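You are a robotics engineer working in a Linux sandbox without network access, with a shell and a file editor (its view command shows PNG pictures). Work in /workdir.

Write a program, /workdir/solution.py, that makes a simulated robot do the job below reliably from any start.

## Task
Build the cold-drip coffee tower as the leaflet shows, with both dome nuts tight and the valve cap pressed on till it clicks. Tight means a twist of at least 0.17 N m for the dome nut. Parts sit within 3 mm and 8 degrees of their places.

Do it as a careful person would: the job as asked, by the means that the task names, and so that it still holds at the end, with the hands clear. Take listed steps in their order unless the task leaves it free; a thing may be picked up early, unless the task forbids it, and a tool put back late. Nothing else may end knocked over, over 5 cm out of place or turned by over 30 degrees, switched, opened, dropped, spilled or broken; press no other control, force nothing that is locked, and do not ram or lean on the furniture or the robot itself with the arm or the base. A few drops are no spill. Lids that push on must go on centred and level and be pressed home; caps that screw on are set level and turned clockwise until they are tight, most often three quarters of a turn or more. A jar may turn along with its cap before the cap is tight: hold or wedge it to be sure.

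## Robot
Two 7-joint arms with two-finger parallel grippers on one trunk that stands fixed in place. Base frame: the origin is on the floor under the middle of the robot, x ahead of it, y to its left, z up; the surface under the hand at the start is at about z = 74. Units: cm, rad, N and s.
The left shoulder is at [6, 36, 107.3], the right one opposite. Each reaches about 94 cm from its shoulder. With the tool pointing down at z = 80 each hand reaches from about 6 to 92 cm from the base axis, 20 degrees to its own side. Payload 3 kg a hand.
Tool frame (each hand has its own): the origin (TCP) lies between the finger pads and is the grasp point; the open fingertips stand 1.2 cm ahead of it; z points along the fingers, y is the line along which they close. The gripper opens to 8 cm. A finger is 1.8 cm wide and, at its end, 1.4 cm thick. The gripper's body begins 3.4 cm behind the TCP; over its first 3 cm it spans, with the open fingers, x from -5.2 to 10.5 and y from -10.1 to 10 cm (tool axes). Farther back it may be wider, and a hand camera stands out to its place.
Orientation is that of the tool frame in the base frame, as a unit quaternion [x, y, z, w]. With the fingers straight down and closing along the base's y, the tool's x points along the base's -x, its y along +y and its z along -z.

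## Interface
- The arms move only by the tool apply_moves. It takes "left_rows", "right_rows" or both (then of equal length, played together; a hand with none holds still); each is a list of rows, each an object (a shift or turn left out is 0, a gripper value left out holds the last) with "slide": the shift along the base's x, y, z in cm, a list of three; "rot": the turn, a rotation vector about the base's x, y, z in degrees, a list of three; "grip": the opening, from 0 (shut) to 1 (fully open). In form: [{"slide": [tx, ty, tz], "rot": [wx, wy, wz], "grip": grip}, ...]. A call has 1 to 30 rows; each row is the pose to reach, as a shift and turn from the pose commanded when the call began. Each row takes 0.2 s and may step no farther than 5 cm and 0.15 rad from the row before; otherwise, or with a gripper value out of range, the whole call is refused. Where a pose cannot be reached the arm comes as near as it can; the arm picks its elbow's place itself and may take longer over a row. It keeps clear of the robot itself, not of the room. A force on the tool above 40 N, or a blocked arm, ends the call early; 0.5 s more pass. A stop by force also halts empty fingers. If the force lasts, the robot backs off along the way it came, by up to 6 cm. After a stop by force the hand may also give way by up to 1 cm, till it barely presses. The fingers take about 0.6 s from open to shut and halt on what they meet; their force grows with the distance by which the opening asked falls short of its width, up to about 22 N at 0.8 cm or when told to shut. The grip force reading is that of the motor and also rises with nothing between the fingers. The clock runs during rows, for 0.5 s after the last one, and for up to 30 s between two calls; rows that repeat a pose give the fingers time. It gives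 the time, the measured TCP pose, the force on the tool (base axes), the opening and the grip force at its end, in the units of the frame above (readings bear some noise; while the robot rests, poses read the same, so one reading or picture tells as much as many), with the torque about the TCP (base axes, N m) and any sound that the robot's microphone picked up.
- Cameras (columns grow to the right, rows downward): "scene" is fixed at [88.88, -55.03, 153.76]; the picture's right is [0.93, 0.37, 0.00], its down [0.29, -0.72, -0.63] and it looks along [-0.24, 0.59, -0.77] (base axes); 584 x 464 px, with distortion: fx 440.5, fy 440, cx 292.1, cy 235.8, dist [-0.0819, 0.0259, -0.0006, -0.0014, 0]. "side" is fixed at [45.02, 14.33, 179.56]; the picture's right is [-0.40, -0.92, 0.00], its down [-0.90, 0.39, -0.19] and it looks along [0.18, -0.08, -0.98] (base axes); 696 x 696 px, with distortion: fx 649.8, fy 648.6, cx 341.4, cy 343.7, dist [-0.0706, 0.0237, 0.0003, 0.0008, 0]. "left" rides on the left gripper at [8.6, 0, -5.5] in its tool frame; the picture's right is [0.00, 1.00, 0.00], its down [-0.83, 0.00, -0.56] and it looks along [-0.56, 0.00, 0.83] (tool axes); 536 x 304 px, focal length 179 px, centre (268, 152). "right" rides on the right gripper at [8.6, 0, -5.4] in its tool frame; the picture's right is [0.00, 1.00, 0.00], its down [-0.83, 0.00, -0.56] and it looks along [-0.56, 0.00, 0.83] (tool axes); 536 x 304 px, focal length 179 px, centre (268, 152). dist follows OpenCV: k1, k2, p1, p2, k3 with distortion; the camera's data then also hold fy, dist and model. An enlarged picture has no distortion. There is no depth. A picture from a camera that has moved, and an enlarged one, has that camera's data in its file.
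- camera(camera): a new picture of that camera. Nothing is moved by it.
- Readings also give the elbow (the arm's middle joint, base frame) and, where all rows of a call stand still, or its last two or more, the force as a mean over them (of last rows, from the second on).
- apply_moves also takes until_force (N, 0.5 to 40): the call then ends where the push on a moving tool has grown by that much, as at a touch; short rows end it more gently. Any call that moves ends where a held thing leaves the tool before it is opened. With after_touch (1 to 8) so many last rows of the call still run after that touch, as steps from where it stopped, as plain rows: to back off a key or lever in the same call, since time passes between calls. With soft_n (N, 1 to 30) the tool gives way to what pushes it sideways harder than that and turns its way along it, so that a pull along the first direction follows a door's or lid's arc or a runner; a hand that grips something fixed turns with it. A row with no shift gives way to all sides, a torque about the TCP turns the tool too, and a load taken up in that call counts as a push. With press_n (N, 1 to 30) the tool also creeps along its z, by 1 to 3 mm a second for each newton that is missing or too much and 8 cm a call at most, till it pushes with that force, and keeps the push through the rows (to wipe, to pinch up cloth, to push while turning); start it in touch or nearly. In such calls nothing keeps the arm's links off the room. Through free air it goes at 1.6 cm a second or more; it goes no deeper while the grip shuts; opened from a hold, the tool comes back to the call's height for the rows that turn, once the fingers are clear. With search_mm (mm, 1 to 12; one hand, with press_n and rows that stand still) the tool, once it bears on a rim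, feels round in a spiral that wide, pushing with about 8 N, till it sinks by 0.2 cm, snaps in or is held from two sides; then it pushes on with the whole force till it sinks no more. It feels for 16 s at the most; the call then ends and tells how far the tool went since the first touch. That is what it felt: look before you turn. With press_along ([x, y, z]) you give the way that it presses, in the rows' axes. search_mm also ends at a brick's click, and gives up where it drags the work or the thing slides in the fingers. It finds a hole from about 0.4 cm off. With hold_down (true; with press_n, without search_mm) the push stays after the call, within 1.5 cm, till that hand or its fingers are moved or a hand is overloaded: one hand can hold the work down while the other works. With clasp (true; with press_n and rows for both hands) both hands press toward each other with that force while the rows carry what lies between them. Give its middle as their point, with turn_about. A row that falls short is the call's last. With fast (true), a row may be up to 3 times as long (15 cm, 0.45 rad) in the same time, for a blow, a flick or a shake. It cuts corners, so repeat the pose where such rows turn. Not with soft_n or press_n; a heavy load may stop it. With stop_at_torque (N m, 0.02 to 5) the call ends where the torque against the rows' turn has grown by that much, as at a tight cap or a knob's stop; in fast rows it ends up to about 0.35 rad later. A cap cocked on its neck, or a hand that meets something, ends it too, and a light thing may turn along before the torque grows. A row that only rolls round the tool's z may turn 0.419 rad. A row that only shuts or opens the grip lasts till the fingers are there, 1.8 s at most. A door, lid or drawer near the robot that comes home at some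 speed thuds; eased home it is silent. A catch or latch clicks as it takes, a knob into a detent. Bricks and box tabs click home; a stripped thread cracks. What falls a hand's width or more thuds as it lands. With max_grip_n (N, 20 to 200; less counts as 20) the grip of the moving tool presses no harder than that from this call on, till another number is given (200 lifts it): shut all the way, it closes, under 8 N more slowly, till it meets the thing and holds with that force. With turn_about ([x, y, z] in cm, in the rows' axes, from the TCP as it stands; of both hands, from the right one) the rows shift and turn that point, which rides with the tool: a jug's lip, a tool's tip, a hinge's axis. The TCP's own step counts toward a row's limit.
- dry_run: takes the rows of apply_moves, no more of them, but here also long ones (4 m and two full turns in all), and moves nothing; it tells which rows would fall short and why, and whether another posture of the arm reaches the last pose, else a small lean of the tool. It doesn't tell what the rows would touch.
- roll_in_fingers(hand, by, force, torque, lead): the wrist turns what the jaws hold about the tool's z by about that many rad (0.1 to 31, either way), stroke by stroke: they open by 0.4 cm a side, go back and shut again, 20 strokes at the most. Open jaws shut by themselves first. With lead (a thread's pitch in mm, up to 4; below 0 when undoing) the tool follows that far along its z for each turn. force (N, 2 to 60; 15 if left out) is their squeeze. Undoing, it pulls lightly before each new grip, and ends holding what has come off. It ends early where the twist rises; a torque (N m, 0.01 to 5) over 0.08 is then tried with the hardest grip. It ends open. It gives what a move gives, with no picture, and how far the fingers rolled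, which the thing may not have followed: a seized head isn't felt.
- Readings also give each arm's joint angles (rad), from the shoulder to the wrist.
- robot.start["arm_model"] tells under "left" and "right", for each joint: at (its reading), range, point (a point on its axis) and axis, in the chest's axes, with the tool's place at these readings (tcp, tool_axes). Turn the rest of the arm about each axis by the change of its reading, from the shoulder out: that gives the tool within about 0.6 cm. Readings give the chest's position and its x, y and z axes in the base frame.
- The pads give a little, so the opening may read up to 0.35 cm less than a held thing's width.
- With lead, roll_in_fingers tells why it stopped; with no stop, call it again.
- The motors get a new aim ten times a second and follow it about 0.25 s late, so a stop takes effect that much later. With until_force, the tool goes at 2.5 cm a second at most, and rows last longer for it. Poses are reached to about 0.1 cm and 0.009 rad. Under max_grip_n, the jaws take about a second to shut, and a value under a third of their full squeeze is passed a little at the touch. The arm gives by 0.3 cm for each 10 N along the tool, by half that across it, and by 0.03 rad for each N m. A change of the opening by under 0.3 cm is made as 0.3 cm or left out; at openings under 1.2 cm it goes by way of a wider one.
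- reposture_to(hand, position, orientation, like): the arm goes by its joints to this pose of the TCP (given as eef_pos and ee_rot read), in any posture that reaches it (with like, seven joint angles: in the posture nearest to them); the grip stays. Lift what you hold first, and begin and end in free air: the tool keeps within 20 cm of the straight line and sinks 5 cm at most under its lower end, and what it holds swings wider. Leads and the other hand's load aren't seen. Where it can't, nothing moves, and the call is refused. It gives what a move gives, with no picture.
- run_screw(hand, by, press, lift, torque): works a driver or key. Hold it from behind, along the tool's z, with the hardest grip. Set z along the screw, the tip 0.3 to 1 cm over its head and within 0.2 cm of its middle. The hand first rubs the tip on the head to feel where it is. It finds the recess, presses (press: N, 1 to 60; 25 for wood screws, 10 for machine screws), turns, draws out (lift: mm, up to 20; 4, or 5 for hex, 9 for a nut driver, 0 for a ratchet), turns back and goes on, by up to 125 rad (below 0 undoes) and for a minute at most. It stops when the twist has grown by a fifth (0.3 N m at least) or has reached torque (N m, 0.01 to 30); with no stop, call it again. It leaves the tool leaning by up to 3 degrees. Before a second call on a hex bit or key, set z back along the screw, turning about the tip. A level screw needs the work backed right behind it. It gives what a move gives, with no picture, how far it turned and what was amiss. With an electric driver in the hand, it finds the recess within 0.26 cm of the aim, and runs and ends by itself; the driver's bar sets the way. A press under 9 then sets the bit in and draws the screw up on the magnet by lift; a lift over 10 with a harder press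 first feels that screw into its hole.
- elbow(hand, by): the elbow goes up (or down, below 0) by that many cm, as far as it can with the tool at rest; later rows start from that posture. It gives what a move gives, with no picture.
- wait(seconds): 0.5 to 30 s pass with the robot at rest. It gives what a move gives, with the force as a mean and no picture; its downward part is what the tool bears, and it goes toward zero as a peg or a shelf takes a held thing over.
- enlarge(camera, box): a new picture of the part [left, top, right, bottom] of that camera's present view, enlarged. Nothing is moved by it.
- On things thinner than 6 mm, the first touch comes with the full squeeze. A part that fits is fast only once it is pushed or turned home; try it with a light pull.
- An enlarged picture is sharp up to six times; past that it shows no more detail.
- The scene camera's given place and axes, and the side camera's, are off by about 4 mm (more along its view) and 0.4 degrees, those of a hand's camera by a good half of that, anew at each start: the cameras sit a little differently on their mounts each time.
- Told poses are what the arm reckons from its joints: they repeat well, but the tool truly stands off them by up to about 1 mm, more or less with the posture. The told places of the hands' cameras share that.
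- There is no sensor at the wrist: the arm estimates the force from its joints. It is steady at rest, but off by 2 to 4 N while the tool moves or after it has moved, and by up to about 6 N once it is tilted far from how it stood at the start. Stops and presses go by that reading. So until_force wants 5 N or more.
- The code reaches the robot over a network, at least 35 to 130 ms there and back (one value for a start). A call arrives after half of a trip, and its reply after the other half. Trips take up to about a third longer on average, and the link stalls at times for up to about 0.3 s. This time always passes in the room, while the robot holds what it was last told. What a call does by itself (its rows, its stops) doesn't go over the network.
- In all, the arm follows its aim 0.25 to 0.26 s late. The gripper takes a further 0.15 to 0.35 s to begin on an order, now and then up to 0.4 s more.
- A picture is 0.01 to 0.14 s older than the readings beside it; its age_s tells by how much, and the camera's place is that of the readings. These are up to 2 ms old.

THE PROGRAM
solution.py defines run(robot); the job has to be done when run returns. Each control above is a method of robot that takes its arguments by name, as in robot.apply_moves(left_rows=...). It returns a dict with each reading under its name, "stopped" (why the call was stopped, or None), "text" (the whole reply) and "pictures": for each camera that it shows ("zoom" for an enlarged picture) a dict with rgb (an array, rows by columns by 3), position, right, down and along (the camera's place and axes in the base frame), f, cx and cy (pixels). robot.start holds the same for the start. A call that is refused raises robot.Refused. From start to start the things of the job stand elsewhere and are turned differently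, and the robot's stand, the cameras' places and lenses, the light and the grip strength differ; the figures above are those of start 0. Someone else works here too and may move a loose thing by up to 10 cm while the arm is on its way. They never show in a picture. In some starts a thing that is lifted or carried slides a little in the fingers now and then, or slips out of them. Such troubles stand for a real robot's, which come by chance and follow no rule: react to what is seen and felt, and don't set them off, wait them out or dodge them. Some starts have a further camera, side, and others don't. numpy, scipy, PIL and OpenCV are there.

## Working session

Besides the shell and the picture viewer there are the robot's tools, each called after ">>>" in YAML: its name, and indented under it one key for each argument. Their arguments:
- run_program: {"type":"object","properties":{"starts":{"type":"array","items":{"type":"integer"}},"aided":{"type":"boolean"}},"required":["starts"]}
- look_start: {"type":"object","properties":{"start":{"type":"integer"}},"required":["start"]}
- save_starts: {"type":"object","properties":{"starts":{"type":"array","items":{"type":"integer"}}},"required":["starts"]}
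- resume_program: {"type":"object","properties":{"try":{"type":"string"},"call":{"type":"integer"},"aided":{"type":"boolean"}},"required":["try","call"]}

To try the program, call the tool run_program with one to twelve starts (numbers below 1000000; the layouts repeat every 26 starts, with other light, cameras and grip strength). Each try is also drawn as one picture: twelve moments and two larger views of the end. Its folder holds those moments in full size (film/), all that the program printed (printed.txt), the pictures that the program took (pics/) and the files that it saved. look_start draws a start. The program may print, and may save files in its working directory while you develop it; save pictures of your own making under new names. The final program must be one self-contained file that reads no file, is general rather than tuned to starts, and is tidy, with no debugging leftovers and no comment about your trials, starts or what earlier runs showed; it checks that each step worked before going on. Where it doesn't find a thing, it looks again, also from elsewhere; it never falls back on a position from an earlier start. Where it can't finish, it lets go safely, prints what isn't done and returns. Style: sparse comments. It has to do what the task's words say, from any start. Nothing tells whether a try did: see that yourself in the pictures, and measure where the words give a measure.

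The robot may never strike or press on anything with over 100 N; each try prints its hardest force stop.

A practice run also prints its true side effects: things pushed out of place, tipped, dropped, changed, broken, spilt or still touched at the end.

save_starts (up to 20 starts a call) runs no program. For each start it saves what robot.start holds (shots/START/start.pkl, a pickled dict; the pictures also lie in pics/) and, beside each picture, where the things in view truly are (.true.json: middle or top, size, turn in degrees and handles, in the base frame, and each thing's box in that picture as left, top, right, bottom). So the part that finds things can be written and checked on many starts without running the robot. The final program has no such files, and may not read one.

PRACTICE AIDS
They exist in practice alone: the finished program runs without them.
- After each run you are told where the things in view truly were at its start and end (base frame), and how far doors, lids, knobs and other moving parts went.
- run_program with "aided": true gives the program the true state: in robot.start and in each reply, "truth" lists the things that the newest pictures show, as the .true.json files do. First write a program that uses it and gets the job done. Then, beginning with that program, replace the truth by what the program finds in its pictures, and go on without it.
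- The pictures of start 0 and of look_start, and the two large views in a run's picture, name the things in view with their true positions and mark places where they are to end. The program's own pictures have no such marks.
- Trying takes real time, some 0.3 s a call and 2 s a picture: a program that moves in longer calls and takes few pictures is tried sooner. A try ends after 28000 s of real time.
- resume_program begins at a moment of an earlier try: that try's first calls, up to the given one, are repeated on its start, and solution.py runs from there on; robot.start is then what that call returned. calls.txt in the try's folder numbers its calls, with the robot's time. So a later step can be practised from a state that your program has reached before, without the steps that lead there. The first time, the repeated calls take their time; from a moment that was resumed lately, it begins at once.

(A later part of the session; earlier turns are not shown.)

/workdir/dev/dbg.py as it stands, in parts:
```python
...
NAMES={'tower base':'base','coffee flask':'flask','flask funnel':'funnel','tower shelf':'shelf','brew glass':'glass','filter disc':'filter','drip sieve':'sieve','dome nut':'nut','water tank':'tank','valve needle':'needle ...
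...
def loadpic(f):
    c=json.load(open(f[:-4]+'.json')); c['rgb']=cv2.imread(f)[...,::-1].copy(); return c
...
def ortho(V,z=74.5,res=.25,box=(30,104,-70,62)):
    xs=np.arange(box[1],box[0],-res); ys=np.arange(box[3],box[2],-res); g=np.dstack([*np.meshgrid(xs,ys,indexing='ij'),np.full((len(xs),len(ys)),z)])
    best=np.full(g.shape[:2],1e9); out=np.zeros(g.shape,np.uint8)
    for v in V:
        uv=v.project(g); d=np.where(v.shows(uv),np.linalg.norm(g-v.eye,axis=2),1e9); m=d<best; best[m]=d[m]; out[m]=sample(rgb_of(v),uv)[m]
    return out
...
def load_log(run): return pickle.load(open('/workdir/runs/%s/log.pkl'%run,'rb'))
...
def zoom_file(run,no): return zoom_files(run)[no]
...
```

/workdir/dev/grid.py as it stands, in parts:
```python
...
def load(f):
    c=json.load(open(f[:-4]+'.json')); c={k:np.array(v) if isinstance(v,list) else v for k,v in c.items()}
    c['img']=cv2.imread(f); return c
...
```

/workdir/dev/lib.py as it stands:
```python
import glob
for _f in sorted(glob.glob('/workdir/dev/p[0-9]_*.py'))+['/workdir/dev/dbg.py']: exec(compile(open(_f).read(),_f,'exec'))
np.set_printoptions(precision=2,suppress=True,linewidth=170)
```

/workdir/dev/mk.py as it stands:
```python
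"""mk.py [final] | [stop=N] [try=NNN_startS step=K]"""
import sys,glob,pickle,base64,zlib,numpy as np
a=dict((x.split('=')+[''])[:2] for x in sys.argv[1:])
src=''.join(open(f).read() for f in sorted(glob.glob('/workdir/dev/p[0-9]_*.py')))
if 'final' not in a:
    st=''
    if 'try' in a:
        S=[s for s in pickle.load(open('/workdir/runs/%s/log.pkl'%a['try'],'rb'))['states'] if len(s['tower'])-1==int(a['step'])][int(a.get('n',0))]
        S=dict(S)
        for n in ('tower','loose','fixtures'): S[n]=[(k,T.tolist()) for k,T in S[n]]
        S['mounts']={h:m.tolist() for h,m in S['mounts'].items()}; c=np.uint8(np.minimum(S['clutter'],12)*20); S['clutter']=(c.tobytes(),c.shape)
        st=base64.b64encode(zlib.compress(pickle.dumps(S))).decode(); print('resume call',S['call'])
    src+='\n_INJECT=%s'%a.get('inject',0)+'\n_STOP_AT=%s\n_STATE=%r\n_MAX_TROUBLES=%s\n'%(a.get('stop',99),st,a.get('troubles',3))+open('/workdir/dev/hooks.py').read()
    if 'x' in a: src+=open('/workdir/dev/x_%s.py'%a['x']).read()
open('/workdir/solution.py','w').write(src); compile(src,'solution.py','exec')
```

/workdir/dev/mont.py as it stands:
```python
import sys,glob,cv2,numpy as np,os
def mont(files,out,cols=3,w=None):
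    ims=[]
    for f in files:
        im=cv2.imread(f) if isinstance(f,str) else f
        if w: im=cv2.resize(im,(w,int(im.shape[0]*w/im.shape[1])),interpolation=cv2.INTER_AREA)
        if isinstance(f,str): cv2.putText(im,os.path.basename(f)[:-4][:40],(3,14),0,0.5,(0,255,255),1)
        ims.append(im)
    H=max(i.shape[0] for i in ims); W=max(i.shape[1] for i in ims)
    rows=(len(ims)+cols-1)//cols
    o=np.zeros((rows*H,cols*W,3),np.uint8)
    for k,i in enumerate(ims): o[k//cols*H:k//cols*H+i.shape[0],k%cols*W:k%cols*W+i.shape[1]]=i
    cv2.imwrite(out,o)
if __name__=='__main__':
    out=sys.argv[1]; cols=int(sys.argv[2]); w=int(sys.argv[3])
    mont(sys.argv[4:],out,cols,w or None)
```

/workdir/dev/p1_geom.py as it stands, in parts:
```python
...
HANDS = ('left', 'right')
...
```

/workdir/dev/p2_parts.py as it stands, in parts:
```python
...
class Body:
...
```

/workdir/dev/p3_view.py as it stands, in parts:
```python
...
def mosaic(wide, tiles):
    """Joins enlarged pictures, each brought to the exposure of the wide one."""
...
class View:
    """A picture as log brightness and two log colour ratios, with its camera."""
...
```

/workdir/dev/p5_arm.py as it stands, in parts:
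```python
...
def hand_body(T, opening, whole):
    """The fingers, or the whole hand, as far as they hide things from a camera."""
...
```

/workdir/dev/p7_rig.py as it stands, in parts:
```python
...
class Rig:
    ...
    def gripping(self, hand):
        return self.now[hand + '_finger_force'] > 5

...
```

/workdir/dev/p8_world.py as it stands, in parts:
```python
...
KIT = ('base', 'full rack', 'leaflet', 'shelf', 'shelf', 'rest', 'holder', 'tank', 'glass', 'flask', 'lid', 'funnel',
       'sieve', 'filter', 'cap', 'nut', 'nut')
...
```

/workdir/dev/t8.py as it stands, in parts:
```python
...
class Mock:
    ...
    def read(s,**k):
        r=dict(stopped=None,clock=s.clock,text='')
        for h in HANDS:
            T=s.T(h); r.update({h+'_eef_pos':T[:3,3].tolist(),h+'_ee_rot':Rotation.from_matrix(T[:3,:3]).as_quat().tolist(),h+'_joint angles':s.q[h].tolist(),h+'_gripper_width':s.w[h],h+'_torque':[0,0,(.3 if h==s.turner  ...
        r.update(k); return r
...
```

>>> run_program:
  starts: [0,1,2,4,5,7,10,13]
  aided: true

```text
start 0: the program ran to its end; ended at 582 s after 517 calls; force stops 0; side effects: none; picture: runs/023_start0/film.png
truly, at the start (base frame, cm): tower base middle [70.5, -0.6, 76.1], turned 21.0 degrees; lower post middle [77.8, -12.9, 81.8], turned -91.0 degrees; upper post middle [77.6, -22.1, 81.1], turned -91.0 degrees; tower shelf middle [57.0, -25.2, 76.0], turned -97.0 degrees; lower post middle [77.7, -17.5, 81.8], turned -91.0 degrees; upper post middle [77.5, -26.7, 81.1], turned -91.0 degrees; tower shelf middle [65.9, -26.3, 76.0], turned -97.0 degrees; coffee flask middle [47.3, 14.9, 77.9], turned 23.0 degrees; flask funnel middle [57.4, 24.4, 74.8], turned 174.0 degrees; brew glass middle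 [89.7, 31.2, 78.2], turned 161.0 degrees; water tank middle [60.9, 38.9, 78.8], turned 109.0 degrees; filter disc middle [53.1, -8.9, 76.2], turned -58.0 degrees; drip sieve middle [69.2, 12.7, 74.7], turned 142.0 degrees; valve needle middle [77.4, -31.4, 79.8], turned -91.0 degrees; tank lid middle [76.4, 40.6, 74.8], turned 73.0 degrees; dome nut middle [45.7, 6.3, 74.9], turned -2.0 degrees
truly, at the end (base frame, cm): tower base middle [70.5, -0.6, 76.1], turned 21.0 degrees; lower post middle [77.8, -11.0, 81.8], turned -81.0 degrees; upper post middle [77.0, -7.3, 76.5], turned -1.0 degrees; tower shelf middle [53.5, -14.5, 74.6], turned -148.0 degrees; lower post middle [71.3, -14.5, 76.6], turned -114.0 degrees; upper post middle [85.2, -26.9, 75.5], turned -92.0 degrees; tower shelf middle [65.3, -17.3, 75.6], turned -140.0 degrees; coffee flask middle [61.3, 5.6, 77.9], turned 26.0 degrees; flask funnel middle [63.7, 12.1, 74.8], turned 163.0 degrees; brew glass middle [75.7, 13.2, 76.6], turned 148.0 degrees; water tank middle [56.2, 41.6, 77.1], turned 31.0 degrees; filter disc middle [53.1, -8.7, 76.2], turned -60.0 degrees; drip sieve middle [69.1, 12.8, 74.7], turned 142.0 degrees; valve needle middle [64.7, -18.7, 74.6], turned -75.0 degrees; tank lid middle [73.4, 33.2, 78.2], turned 63.0 degrees; dome nut middle [49.3, -6.2, 75.3], turned 106.0 degrees
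                                                                                                                                                                                                                                                                                                                                                                                                                                                                                                                                                                                                                                                                                                                                                                                                                                                                                                                                                                                                                                                                                                                                                                                                                                                                                                                                                                                                                                                                                                                                                                                                                                                                                                                                                                                                                                                                                                                                                                                                                                                                                                                                                                                                                                                                                                                                                                                                                                                                                                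                                                                   
[517 582s] END tower 0 real 498

start 1: the program ran to its end; ended at 601 s after 505 calls; force stops 1, the hardest at 40 N; side effects: none; picture: runs/023_start1/film.png
truly, at the start (base frame, cm): tower base middle [77.3, -3.5, 76.1], turned -85.0 degrees; lower post middle [85.2, -18.8, 81.8], turned -89.0 degrees; upper post middle [85.4, -28.0, 81.1], turned -89.0 degrees; tower shelf middle [60.6, -16.0, 74.6], turned 17.0 degrees; lower post middle [85.3, -23.4, 81.8], turned -89.0 degrees; upper post middle [85.4, -32.6, 81.1], turned -89.0 degrees; tower shelf middle [71.9, -32.8, 75.9], turned -79.0 degrees; coffee flask middle [58.6, 6.8, 77.9], turned -35.0 degrees; flask funnel middle [50.3, -0.5, 74.8], turned -178.0 degrees; brew glass middle [86.2, 17.0, 76.9], turned -114.0 degrees; water tank middle [68.6, 26.6, 78.8], turned -165.0 degrees; filter disc middle [62.2, -2.1, 76.2], turned -121.0 degrees; drip sieve middle [68.6, 11.9, 74.7], turned -96.0 degrees; valve needle middle [85.5, -37.3, 79.8], turned -89.0 degrees; tank lid middle [58.7, 24.7, 74.8], turned 55.0 degrees; dome nut middle [55.5, -6.1, 74.9], turned 92.0 degrees
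truly, at the end (base frame, cm): tower base middle [77.3, -3.5, 76.1], turned -85.0 degrees; lower post middle [78.7, -25.1, 76.2], turned 179.0 degrees; upper post middle [80.3, -22.4, 77.0], turned 103.0 degrees; tower shelf middle [60.5, -15.8, 74.6], turned 16.0 degrees; lower post middle [81.6, -17.1, 75.9], turned -179.0 degrees; upper post middle [80.8, -37.5, 77.7], turned -124.0 degrees; tower shelf middle [67.2, -27.1, 76.0], turned -48.0 degrees; coffee flask middle [76.2, -2.9, 80.7], turned -58.0 degrees; flask funnel middle [66.7, -2.4, 74.8], turned -115.0 degrees; brew glass middle [66.9, 16.5, 76.6], turned 96.0 degrees; water tank middle [64.2, 34.9, 76.8], turned -151.0 degrees; filter disc middle [68.8, -8.2, 76.2], turned -132.0 degrees; drip sieve middle [68.7, 11.5, 74.7], turned -97.0 degrees; valve needle middle [78.1, -25.8, 74.6], turned -142.0 degrees; tank lid middle [63.7, 9.4, 74.8], turned 50.0 degrees; dome nut middle [61.1, -3.9, 74.9], turned 95.0 degrees
                                                                                                                                                                                                                                                                                                                                                                                                                                                                                                                                                                                                                                                                                                                                                                                                                                                                                                                                                                                                                                                                                                                                                                                                                                                                                                                                                                                                                                                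                                                                                                                                                                                                                                                                                                                                                                                                                                                                                                                                                                                                                                                                                                                                                                                                                                                                                                                                                                                                                                                                                                                   
[505 601s] END tower 0 real 480

start 2: the program ran to its end; ended at 597 s after 523 calls; force stops 0; side effects: none; picture: runs/023_start2/film.png
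truly, at the start (base frame, cm): tower base middle [68.0, -3.4, 76.1], turned 8.0 degrees; lower post middle [74.7, -19.5, 81.8], turned -97.0 degrees; upper post middle [73.6, -28.6, 81.1], turned -97.0 degrees; tower shelf middle [48.9, -28.2, 76.0], turned -76.0 degrees; lower post middle [74.1, -24.0, 81.8], turned -97.0 degrees; upper post middle [73.0, -33.1, 81.1], turned -97.0 degrees; tower shelf middle [59.5, -27.3, 76.0], turned -82.0 degrees; coffee flask middle [58.9, 21.9, 77.9], turned -152.0 degrees; flask funnel middle [56.7, 9.0, 74.8], turned -153.0 degrees; brew glass middle [71.0, 36.0, 78.2], turned -16.0 degrees; water tank middle [44.1, 16.4, 78.8], turned 52.0 degrees; filter disc middle [42.5, -13.3, 76.2], turned -153.0 degrees; drip sieve middle [49.9, 26.3, 74.7], turned 80.0 degrees; valve needle middle [72.3, -37.8, 79.8], turned -97.0 degrees; tank lid middle [46.2, 0.5, 74.8], turned -66.0 degrees; dome nut middle [53.4, -13.0, 74.9], turned 112.0 degrees
truly, at the end (base frame, cm): tower base middle [68.0, -3.4, 76.1], turned 8.0 degrees; lower post middle [74.4, -4.9, 83.6], turned -84.0 degrees; upper post middle [73.8, -27.2, 81.2], turned -99.0 degrees; tower shelf middle [39.9, -25.8, 74.6], turned -90.0 degrees; lower post middle [74.1, -24.0, 81.8], turned -97.0 degrees; upper post middle [73.4, -30.1, 81.2], turned -99.0 degrees; tower shelf middle [58.8, -20.8, 75.8], turned -57.0 degrees; coffee flask middle [64.4, 7.6, 77.9], turned -165.0 degrees; flask funnel middle [64.4, 0.4, 77.6], turned -158.0 degrees; brew glass middle [57.4, 20.2, 76.5], turned -90.0 degrees; water tank middle [44.3, 16.6, 78.8], turned 52.0 degrees; filter disc middle [52.7, 9.4, 75.4], turned 24.0 degrees; drip sieve middle [58.1, 12.4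, 74.7], turned 77.0 degrees; valve needle middle [67.4, -28.1, 74.6], turned 4.0 degrees; tank lid middle [46.4, 0.4, 74.8], turned -67.0 degrees; dome nut middle [53.3, -12.8, 74.9], turned 112.0 degrees
                                                                                                                                                                                                                                                                                                                                                                                                                                                                                                                                                                                                                                                                                                                                                                                                                                                                                                                                                                                                                                                                                                                                                                                                                                                                                                                                                                                                                                                                                                                                                                                                                                                                                                                                                                                                                                                                                                                                                                                                                                                                                                                                                                                                                                                                                  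                                                                                                                                                                                                                                                                                 
[523 597s] END tower 0 real 476

start 4: the program ran to its end; ended at 583 s after 510 calls; force stops 0; side effects: dt shelf1 was dropped, not set down; dt nut0 was dropped, not set down; dt needle was dropped, not set down; dt cup was dropped, not set down; dt shelf0 was dropped, not set down; picture: runs/023_start4/film.png
truly, at the start (base frame, cm): tower base middle [63.6, -1.6, 76.1], turned -90.0 degrees; lower post middle [72.6, -15.9, 81.8], turned -83.0 degrees; upper post middle [73.8, -25.1, 81.1], turned -83.0 degrees; tower shelf middle [52.6, -23.5, 76.0], turned -95.0 degrees; lower post middle [73.2, -20.5, 81.8], turned -83.0 degrees; upper post middle [74.4, -29.6, 81.1], turned -83.0 degrees; tower shelf middle [61.6, -24.3, 76.0], turned -95.0 degrees; coffee flask middle [42.1, 14.0, 77.9], turned -54.0 degrees; flask funnel middle [60.8, 29.9, 74.8], turned 71.0 degrees; brew glass middle [79.9, 28.1, 78.2], turned -130.0 degrees; water tank middle [74.5, 2.0, 78.8], turned -141.0 degrees; filter disc middle [50.2, -3.4, 76.2], turned -53.0 degrees; drip sieve middle [52.3, 25.5, 74.7], turned 169.0 degrees; valve needle middle [75.0, -34.3, 79.8], turned -83.0 degrees; tank lid middle [51.9, 7.5, 74.8], turned 29.0 degrees; dome nut middle [44.6, -20.7, 74.9], turned -128.0 degrees
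truly, at the end (base frame, cm): tower base middle [63.6, -1.6, 76.1], turned -90.0 degrees; lower post middle [67.7, -4.0, 83.6], turned -86.0 degrees; upper post middle [65.9, -16.4, 77.0], turned 178.0 degrees; tower shelf middle [55.4, -6.8, 74.6], turned -88.0 degrees; lower post middle [69.1, -19.0, 75.8], turned -11.0 degrees; upper post middle [74.4, -29.6, 81.1], turned -85.0 degrees; tower shelf middle [54.8, -18.7, 76.0], turned -92.0 degrees; coffee flask middle [44.8, 8.9, 77.9], turned -53.0 degrees; flask funnel middle [61.7, 20.1, 74.8], turned 61.0 degrees; brew glass middle [76.8, 5.2, 76.6], turned -70.0 degrees; water tank middle [78.6, -4.9, 76.9], turned -167.0 degrees; filter disc middle [54.0, -5.6, 77.4], turned -54.0 degrees; drip sieve middle [53.8, 14.2, 74.7], turned 161.0 degrees; valve needle middle [70.4, -13.0, 74.6], turned -80.0 degrees; tank lid middle [44.2, 0.5, 74.8], turned 30.0 degrees; dome nut middle [46.1, -12.5, 74.9], turned -129.0 degrees
                                                                                                                                                                                                                                                                                                                                                                                                                                                                                                                                                                                                                                                                                                                                                                                                                                                                                                                                                                                                                                                                                                                                                                                                                                                                                                                                                                                                                                                     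                                                                                                                                                                                                                                                                                                                                                                                                                                                                                                                                                                                                                                                                                                                                                                                                                                                                                                                                                                                                                                                                                                              
[510 583s] END tower 0 real 464

start 5: the program ran to its end; ended at 591 s after 518 calls; force stops 0; side effects: none; picture: runs/023_start5/film.png
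truly, at the start (base frame, cm): tower base middle [64.6, -0.7, 76.1], turned -92.0 degrees; lower post middle [74.4, -19.7, 81.8], turned -88.0 degrees; upper post middle [74.7, -28.9, 81.1], turned -88.0 degrees; tower shelf middle [48.2, -36.7, 75.6], turned -98.0 degrees; lower post middle [74.5, -24.3, 81.8], turned -88.0 degrees; upper post middle [74.8, -33.5, 81.1], turned -88.0 degrees; tower shelf middle [56.4, -29.6, 76.0], turned -95.0 degrees; coffee flask middle [47.9, 0.5, 77.9], turned 47.0 degrees; flask funnel middle [61.5, 35.1, 74.8], turned -74.0 degrees; brew glass middle [56.9, 24.9, 78.2], turned -19.0 degrees; water tank middle [77.8, -2.0, 78.8], turned -124.0 degrees; filter disc middle [49.5, -10.6, 76.2], turned -177.0 degrees; drip sieve middle [50.3, 11.7, 74.7], turned -8.0 degrees; valve needle middle [75.0, -38.2, 79.8], turned -88.0 degrees; tank lid middle [48.4, 20.2, 74.8], turned -77.0 degrees; dome nut middle [55.5, -6.8, 74.9], turned 57.0 degrees
truly, at the end (base frame, cm): tower base middle [64.6, -0.7, 76.1], turned -92.0 degrees; lower post middle [79.2, -11.7, 75.0], turned -87.0 degrees; upper post middle [74.0, -15.5, 75.0], turned -179.0 degrees; tower shelf middle [52.7, -20.9, 76.5], turned -94.0 degrees; lower post middle [66.2, -17.3, 75.0], turned 87.0 degrees; upper post middle [81.6, -34.2, 75.5], turned -94.0 degrees; tower shelf middle [55.9, -13.4, 75.6], turned -77.0 degrees; coffee flask middle [62.1, -0.1, 80.7], turned 82.0 degrees; flask funnel middle [64.9, 25.9, 76.5], turned -104.0 degrees; brew glass middle [55.6, 7.5, 76.5], turned -3.0 degrees; water tank middle [77.8, -2.0, 78.8], turned -124.0 degrees; filter disc middle [59.7, -6.4, 77.2], turned -139.0 degrees; drip sieve middle [50.4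, 11.5, 74.7], turned -7.0 degrees; valve needle middle [61.1, -21.2, 74.6], turned 175.0 degrees; tank lid middle [48.3, 14.9, 75.8], turned -94.0 degrees; dome nut middle [55.4, -6.7, 74.9], turned 57.0 degrees
                                                                                                                                                                                                                                                                                                                                                                                                                                                                                                                                                                                                                                                                                                                                                                                                                                                                                                                                                                                                                                                                                                                                                                                                                                                                                                                                                                                                                                                                                                                                                                                                                                                                                                                                                                                                                                                                                                                                                                                                                                                                                                                                                                                                                                                                           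                                                                                                                                                                                                                                                                                        
[518 591s] END tower 0 real 481

start 7: the program ran to its end; ended at 574 s after 513 calls; force stops 0; side effects: dt sieve on the floor; dt cup broken; dt shelf0 was dropped, not set down; dt nut1 was dropped, not set down; dt shelf1 was dropped, not set down; dt nut0 was dropped, not set down; picture: runs/023_start7/film.png
truly, at the start (base frame, cm): tower base middle [72.8, -4.4, 76.1], turned -88.0 degrees; lower post middle [82.4, -23.2, 81.8], turned -87.0 degrees; upper post middle [82.9, -32.4, 81.1], turned -87.0 degrees; tower shelf middle [59.4, -47.3, 74.6], turned 85.0 degrees; lower post middle [82.6, -27.8, 81.8], turned -87.0 degrees; upper post middle [83.1, -37.0, 81.1], turned -87.0 degrees; tower shelf middle [68.0, -30.7, 75.8], turned -88.0 degrees; coffee flask middle [68.6, 28.4, 77.9], turned -60.0 degrees; flask funnel middle [65.6, 16.7, 74.8], turned -2.0 degrees; brew glass middle [55.2, 26.6, 78.2], turned 172.0 degrees; water tank middle [86.3, -0.9, 78.8], turned -151.0 degrees; filter disc middle [60.7, -12.3, 76.2], turned 98.0 degrees; drip sieve middle [48.7, 17.1, 74.7], turned -54.0 degrees; valve needle middle [83.4, -41.7, 79.8], turned -87.0 degrees; tank lid middle [58.7, 8.3, 74.8], turned 90.0 degrees; dome nut middle [60.6, -0.1, 74.9], turned 49.0 degrees
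truly, at the end (base frame, cm): tower base middle [72.8, -4.4, 76.1], turned -88.0 degrees; lower post middle [61.0, -7.7, 75.0], turned -88.0 degrees; upper post middle [82.6, -13.9, 75.0], turned -138.0 degrees; tower shelf middle [61.4, -30.2, 76.0], turned 88.0 degrees; lower post middle [76.4, -21.6, 75.0], turned -90.0 degrees; upper post middle [72.6, -36.1, 80.1], turned -87.0 degrees; tower shelf middle [64.9, -10.4, 76.2], turned -87.0 degrees; coffee flask middle [71.7, 18.0, 77.9], turned -69.0 degrees; flask funnel middle [66.4, 16.7, 74.8], turned 3.0 degrees; brew glass middle [-846.1, 158.5, -5999.9], turned -43.0 degrees; water tank middle [86.3, -0.9, 78.8], turned -151.0 degrees; filter disc middle [63.2, -15.6, 78.1], turned 86.0 degrees; drip sieve middle [34.1, 15.2, 0.7], turned 3.0 degrees; valve needle middle [72.8, -31.1, 74.6], turned -149.0 degrees; tank lid middle [50.7, 2.2, 74.8], turned 90.0 degrees; dome nut middle [64.8, -8.6, 78.1], turned 55.0 degrees
                                                                                                                                                                                                                                                                                                                                                                                                                                                                                                                                                                                                                                                                                                                                                                                                                                                                                                                                                                                                                                                                                                                                                                                                                                                                                                                                                                                                                                                  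                                                                                                                                                                                                                                                                                                                                                                                                                                                                                                                                                                                                                                                                                                                                                                                                                                                                                                                                                                                                                                                                                                                 
[513 574s] END tower 0 real 481

start 10: the program ran to its end; ended at 655 s after 546 calls; force stops 0; side effects: dt nut0 was dropped, not set down; dt needle was dropped, not set down; dt nut1 was dropped, not set down; dt shelf1 was dropped, not set down; picture: runs/023_start10/film.png
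truly, at the start (base frame, cm): tower base middle [63.4, -3.1, 76.1], turned 22.0 degrees; lower post middle [75.4, -18.8, 81.8], turned -90.0 degrees; upper post middle [75.4, -28.0, 81.1], turned -90.0 degrees; tower shelf middle [53.7, -47.3, 74.6], turned -8.0 degrees; lower post middle [75.4, -23.4, 81.8], turned -90.0 degrees; upper post middle [75.4, -32.6, 81.1], turned -90.0 degrees; tower shelf middle [65.4, -30.7, 76.0], turned -90.0 degrees; coffee flask middle [67.0, 26.6, 77.9], turned -17.0 degrees; flask funnel middle [54.8, 25.3, 74.8], turned 146.0 degrees; brew glass middle [81.2, 27.6, 76.6], turned -1.0 degrees; water tank middle [81.5, 7.2, 79.6], turned -87.0 degrees; filter disc middle [54.9, -20.8, 76.2], turned -173.0 degrees; drip sieve middle [47.6, -13.1, 74.7], turned -17.0 degrees; valve needle middle [75.4, -37.3, 79.8], turned -90.0 degrees; tank lid middle [56.0, 15.3, 74.8], turned 128.0 degrees; dome nut middle [48.1, 3.7, 74.9], turned -78.0 degrees
truly, at the end (base frame, cm): tower base middle [63.4, -3.1, 76.1], turned 22.0 degrees; lower post middle [61.6, -13.9, 80.8], turned -80.0 degrees; upper post middle [79.9, -34.3, 75.0], turned -179.0 degrees; tower shelf middle [50.2, -30.9, 74.6], turned 6.0 degrees; lower post middle [80.8, -23.2, 75.7], turned 180.0 degrees; upper post middle [73.6, -15.6, 75.8], turned -60.0 degrees; tower shelf middle [65.6, -31.1, 76.0], turned -90.0 degrees; coffee flask middle [61.4, 1.2, 80.7], turned -85.0 degrees; flask funnel middle [60.1, 6.3, 74.8], turned 121.0 degrees; brew glass middle [74.3, 27.5, 76.6], turned -2.0 degrees; water tank middle [66.6, 10.0, 76.9], turned 79.0 degrees; filter disc middle [52.0, -10.3, 75.4], turned 60.0 degrees; drip sieve middle [44.7, -13.6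, 74.7], turned -16.0 degrees; valve needle middle [53.6, -39.3, 74.6], turned -69.0 degrees; tank lid middle [54.4, 14.1, 74.8], turned 128.0 degrees; dome nut middle [43.2, -1.2, 74.9], turned -79.0 degrees
                                                                                                                                                                                                                                                                                                                                                                                                                                                                                                                                                                                                                                                                                                                                                                                                                                                                                                                                                                                                                                                                                                                                                                                                                                                                                                                                                                                                                                                                                                                                                                                                                                                                                                                                                                                                                                                                                                                                                                                                                                                                                                                                                                                                                                                                               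                                                                                                                                                                                                                                                                                    
[546 655s] END tower 0 real 513

start 13: the program ran to its end; ended at 589 s after 523 calls; force stops 0; side effects: dt nut1 on the floor; dt nut1 was dropped, not set down; dt nut0 was dropped, not set down; dt tank was dropped, not set down; dt shelf1 was dropped, not set down; picture: runs/023_start13/film.png
truly, at the start (base frame, cm): tower base middle [60.5, -15.1, 76.1], turned -90.0 degrees; lower post middle [78.6, -26.7, 81.8], turned -95.0 degrees; upper post middle [77.7, -35.9, 81.1], turned -95.0 degrees; tower shelf middle [56.1, -42.0, 75.8], turned -94.0 degrees; lower post middle [78.1, -31.3, 81.8], turned -95.0 degrees; upper post middle [77.3, -40.5, 81.1], turned -95.0 degrees; tower shelf middle [65.5, -36.6, 76.0], turned -93.0 degrees; coffee flask middle [48.0, 7.6, 77.9], turned -73.0 degrees; flask funnel middle [51.8, 16.5, 74.8], turned 58.0 degrees; brew glass middle [59.4, 2.9, 78.2], turned -149.0 degrees; water tank middle [80.9, -2.9, 78.8], turned -179.0 degrees; filter disc middle [46.2, -34.1, 76.2], turned 133.0 degrees; drip sieve middle [80.2, -15.1, 74.7], turned 13.0 degrees; valve needle middle [76.9, -45.1, 79.8], turned -95.0 degrees; tank lid middle [66.0, 19.9, 74.8], turned 14.0 degrees; dome nut middle [47.7, -47.8, 74.9], turned -67.0 degrees
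truly, at the end (base frame, cm): tower base middle [60.5, -15.1, 76.1], turned -90.0 degrees; lower post middle [74.2, -18.6, 75.0], turned -127.0 degrees; upper post middle [73.8, -22.9, 76.4], turned -15.0 degrees; tower shelf middle [50.8, -34.0, 75.4], turned -98.0 degrees; lower post middle [63.1, -23.4, 83.6], turned -91.0 degrees; upper post middle [73.0, -44.5, 78.2], turned -135.0 degrees; tower shelf middle [65.5, -35.8, 76.0], turned -93.0 degrees; coffee flask middle [44.2, -2.3, 77.9], turned -78.0 degrees; flask funnel middle [58.7, 7.6, 74.8], turned 105.0 degrees; brew glass middle [68.1, 3.5, 76.5], turned 39.0 degrees; water tank middle [79.4, -11.3, 76.9], turned 58.0 degrees; filter disc middle [49.9, -22.5, 76.2], turned 144.0 degrees; drip sieve middle [77.2, -16.1, 74.7], turned 12.0 degrees; valve needle middle [59.7, -30.8, 75.6], turned 16.0 degrees; tank lid middle [63.0, 12.3, 74.8], turned 11.0 degrees; dome nut middle [45.9, -37.4, 74.9], turned -50.0 degrees
                                                                                                                                                                                                                                                                                                                                                                                                                                                                                                                                                                                                                                                                                                                                                                                                                                                                                                                                                                                                                                                                                                                                                                                                                                                                                                                                                                                                                                                 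                                                                                                                                                                                                                                                                                                                                                                                                                                                                                                                                                                                                                                                                                                                                                                                                                                                                                                                                                                                                                                                                                                                  
[523 589s] END tower 0 real 484
```

```bash
cd /workdir
cat > dev/tmp.py <<'E'
exec(open('/workdir/dev/lib.py').read())
from collections import defaultdict
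R=defaultdict(list)
for run in sorted(glob.glob('/workdir/runs/023_*')):
    for g in pickle.load(open(run+'/drops.pkl','rb')):
        K=[Body(k,T) for k,T in g['known']]
        for kind,origin,T in g['events']:
            C=[t for t in g['truth'] if NAMES.get(t['name'],t['name'])==kind and all(np.linalg.norm(b.centre-t['centre'])>.8 for b in K if b.kind==kind)]
            at=Body(kind,T).centre
            if C:
                t=min(C,key=lambda t:np.linalg.norm(at[:2]-t['centre'][:2])); R[kind].append('%d/%.1f/%d'%(t['tilt'],t['centre'][2]-74,np.linalg.norm(at[:2]-t['centre'][:2])))
            else: R[kind].append('?')
print('tilt/height/distance')
for k,v in R.items(): print(k,' '.join(v))
E
python3 dev/tmp.py; grep -h "TROUBLE\|passed its" runs/023_*/printed.txt | cut -c1-170 | head -20
```

```text
tilt/height/distance
flask 0/3.9/8 13/6.7/1 0/6.7/4 0/3.9/6 0/3.9/2 0/6.7/2 51/4.6/8
lower post 0/7.8/1 86/2.6/13 0/6.8/1 83/1.9/7 101/2.0/11 0/6.8/2 90/1.0/14 0/9.6/3 0/9.6/2 0/9.6/4 0/9.6/6 0/6.8/7 90/1.0/9 90/1.0/5 90/1.0/10
shelf 90/2.8/2 7/1.6/2 0/2.0/1 0/2.0/0 0/0.6/5 0/2.0/1 17/1.4/3 8/1.8/2 180/0.6/6 0/0.6/1 1/2.0/4 7/1.6/4 7/1.6/2 11/2.3/1 0/2.0/5
filter 0/2.2/3 0/2.2/1 111/1.4/5 0/2.2/1 111/1.4/10 0/3.4/1 61/3.2/2 11/3.9/7
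nut 90/1.3/7 90/1.3/6 0/0.9/2 0/0.9/14 0/0.9/1 0/0.9/21 0/0.9/4 0/0.9/26 0/0.9/3 0/0.9/15 0/0.9/20 ? 11/4.1/3
lid 0/4.2/4 0/0.8/3 0/0.8/0 0/0.8/4 0/0.8/0 0/0.8/1 27/1.8/4 0/0.8/1
funnel 0/0.8/5 180/0.8/7 0/0.8/4 0/0.8/15 0/3.6/4 0/0.8/6 122/2.5/3
upper post 97/1.5/7 84/2.5/8 66/3.7/9 104/3.0/12 90/1.0/7 98/1.8/10 74/4.2/7 78/2.4/9 27/7.3/0 0/7.1/0 99/3.0/8 98/1.5/6 90/1.0/10 0/6.1/2 90/1.0/7
glass 90/2.5/2 90/2.6/9 90/2.6/4 90/2.6/9 90/2.6/9 90/2.5/2 87/-6073.9/919
needle 90/0.6/4 90/0.6/0 90/0.6/13 102/1.6/4 90/0.6/0 90/0.6/8 90/0.6/8 90/0.6/2
cap ? ? ? ? ?
sieve 0/0.7/2 0/0.7/1 0/0.7/3 0/0.7/3
tank 90/2.9/14 90/2.9/12 0/4.8/0
[422 494s] TROUBLE ('the hand met something on its way to the sieve',) _run_module_as_main>_run_code><module>>run>_drops>pick>grasp
[467 555s] TROUBLE ('no tank is found',) _run_module_as_main>_run_code><module>>run>_drops>plan
[323 419s]    apply_moves ['stopped in row 10 (right hand): the force on the tool passed its limit at 40 N (the readings are from after the stop); the commanded pose is n
[323 419s] TROUBLE ('stopped in row 10 (right hand): the force on the tool passed its limit at 40 N (the readings are from after the stop); the commanded pose is now the 
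[332 436s] TROUBLE ('the hand met something on its way to the shelf',) _run_module_as_main>_run_code><module>>run>_drops>pick>grasp
[413 510s] TROUBLE ('the hand met something on its way to the sieve',) _run_module_as_main>_run_code><module>>run>_drops>pick>grasp
[455 571s] TROUBLE ('no tank is found',) _run_module_as_main>_run_code><module>>run>_drops>plan
[287 357s] TROUBLE ('the glass is no longer where it was',) _run_module_as_main>_run_code><module>>run>_drops>pick>grasp
[171 245s] TROUBLE ('the hand met something on its way to the nut',) _run_module_as_main>_run_code><module>>run>_drops>pick>grasp
[418 491s] TROUBLE ('the hand met something on its way to the lower post',) _run_module_as_main>_run_code><module>>run>_drops>pick>grasp
[440 523s] TROUBLE ('no upper post is found',) _run_module_as_main>_run_code><module>>run>_drops>plan
[450 536s] TROUBLE ('the hand met something on its way to the nut',) _run_module_as_main>_run_code><module>>run>_drops>pick>grasp
[84 134s] TROUBLE ('the flask is no longer where it was',) _run_module_as_main>_run_code><module>>run>_drops>pick>grasp
[460 556s] TROUBLE ('no tank is found',) _run_module_as_main>_run_code><module>>run>_drops>plan
[155 219s] TROUBLE ('the nut is no longer where it was',) _run_module_as_main>_run_code><module>>run>_drops>pick>grasp
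[417 484s] TROUBLE ('the hand met something on its way to the sieve',) _run_module_as_main>_run_code><module>>run>_drops>pick>grasp
[463 553s] TROUBLE ('the tank is no longer where it was',) _run_module_as_main>_run_code><module>>run>_drops>pick>grasp
[245 304s] TROUBLE ('the hand met something on its way to the funnel',) _run_module_as_main>_run_code><module>>run>_drops>pick>grasp
[313 393s] TROUBLE ('the hand met something on its way to the cap',) _run_module_as_main>_run_code><module>>run>_drops>pick>grasp
[418 490s] TROUBLE ('stopped in row 5 (right hand): the held thing left the tool; the commanded pose is now the measured one',) <module>>run>_drops>pick>move>play
```

```bash
cd /workdir && cat >> dev/dbg.py <<'E'
def panoramas(run,first,mounts,screens=None):
    """the eight panoramas taken after that call: left ones, then right ones"""
    files=sorted(glob.glob('/workdir/runs/%s/pics/*.png'%run),key=lambda f:int(os.path.basename(f).split('_')[0]))
    cams=[int(l.split()[0]) for l in open('/workdir/runs/%s/calls.txt'%run) if 'camera' in l and int(l.split()[0])>first][:8]
    out={h:[] for h in HANDS}
    for k,c in enumerate(cams):
        i=files.index(zoom_file(run,c+1)); P=[loadpic(f) for f in files[i-1:i+4]]; h=HANDS[k%2]
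        sc=[hand_body(*a) for a in screens[4*(k%2)+k//2]] if screens else ()
        out[h].append(View(mosaic(P[0],P[1:]),mounts[h],sc))
    return out['left']+out['right']
def drop_groups(runs=None):
    for run in runs or sorted(os.path.basename(r) for r in glob.glob('/workdir/runs/023_*')):
        M=load_log(run)['states'][0]['mounts']
        for n,g in enumerate(pickle.load(open('/workdir/runs/%s/drops.pkl'%run,'rb'))):
            yield run,n,g,(lambda run=run,g=g,M=M:panoramas(run,g['first'],M,g['screens']))
E
cat > dev/tmp.py <<'E'
exec(open('/workdir/dev/lib.py').read())
ims=[]
for run,n,g,V in drop_groups(['023_start0','023_start1','023_start5','023_start13']):
    if n==2: ims.append((255*(ortho(V(),75.0,.14,(38,92,-50,34))[...,::-1]/255.)**.7).astype(np.uint8))
mont(ims,'/workdir/v/a.png',2)
E
python3 dev/tmp.py
```

```text
(no output)
```

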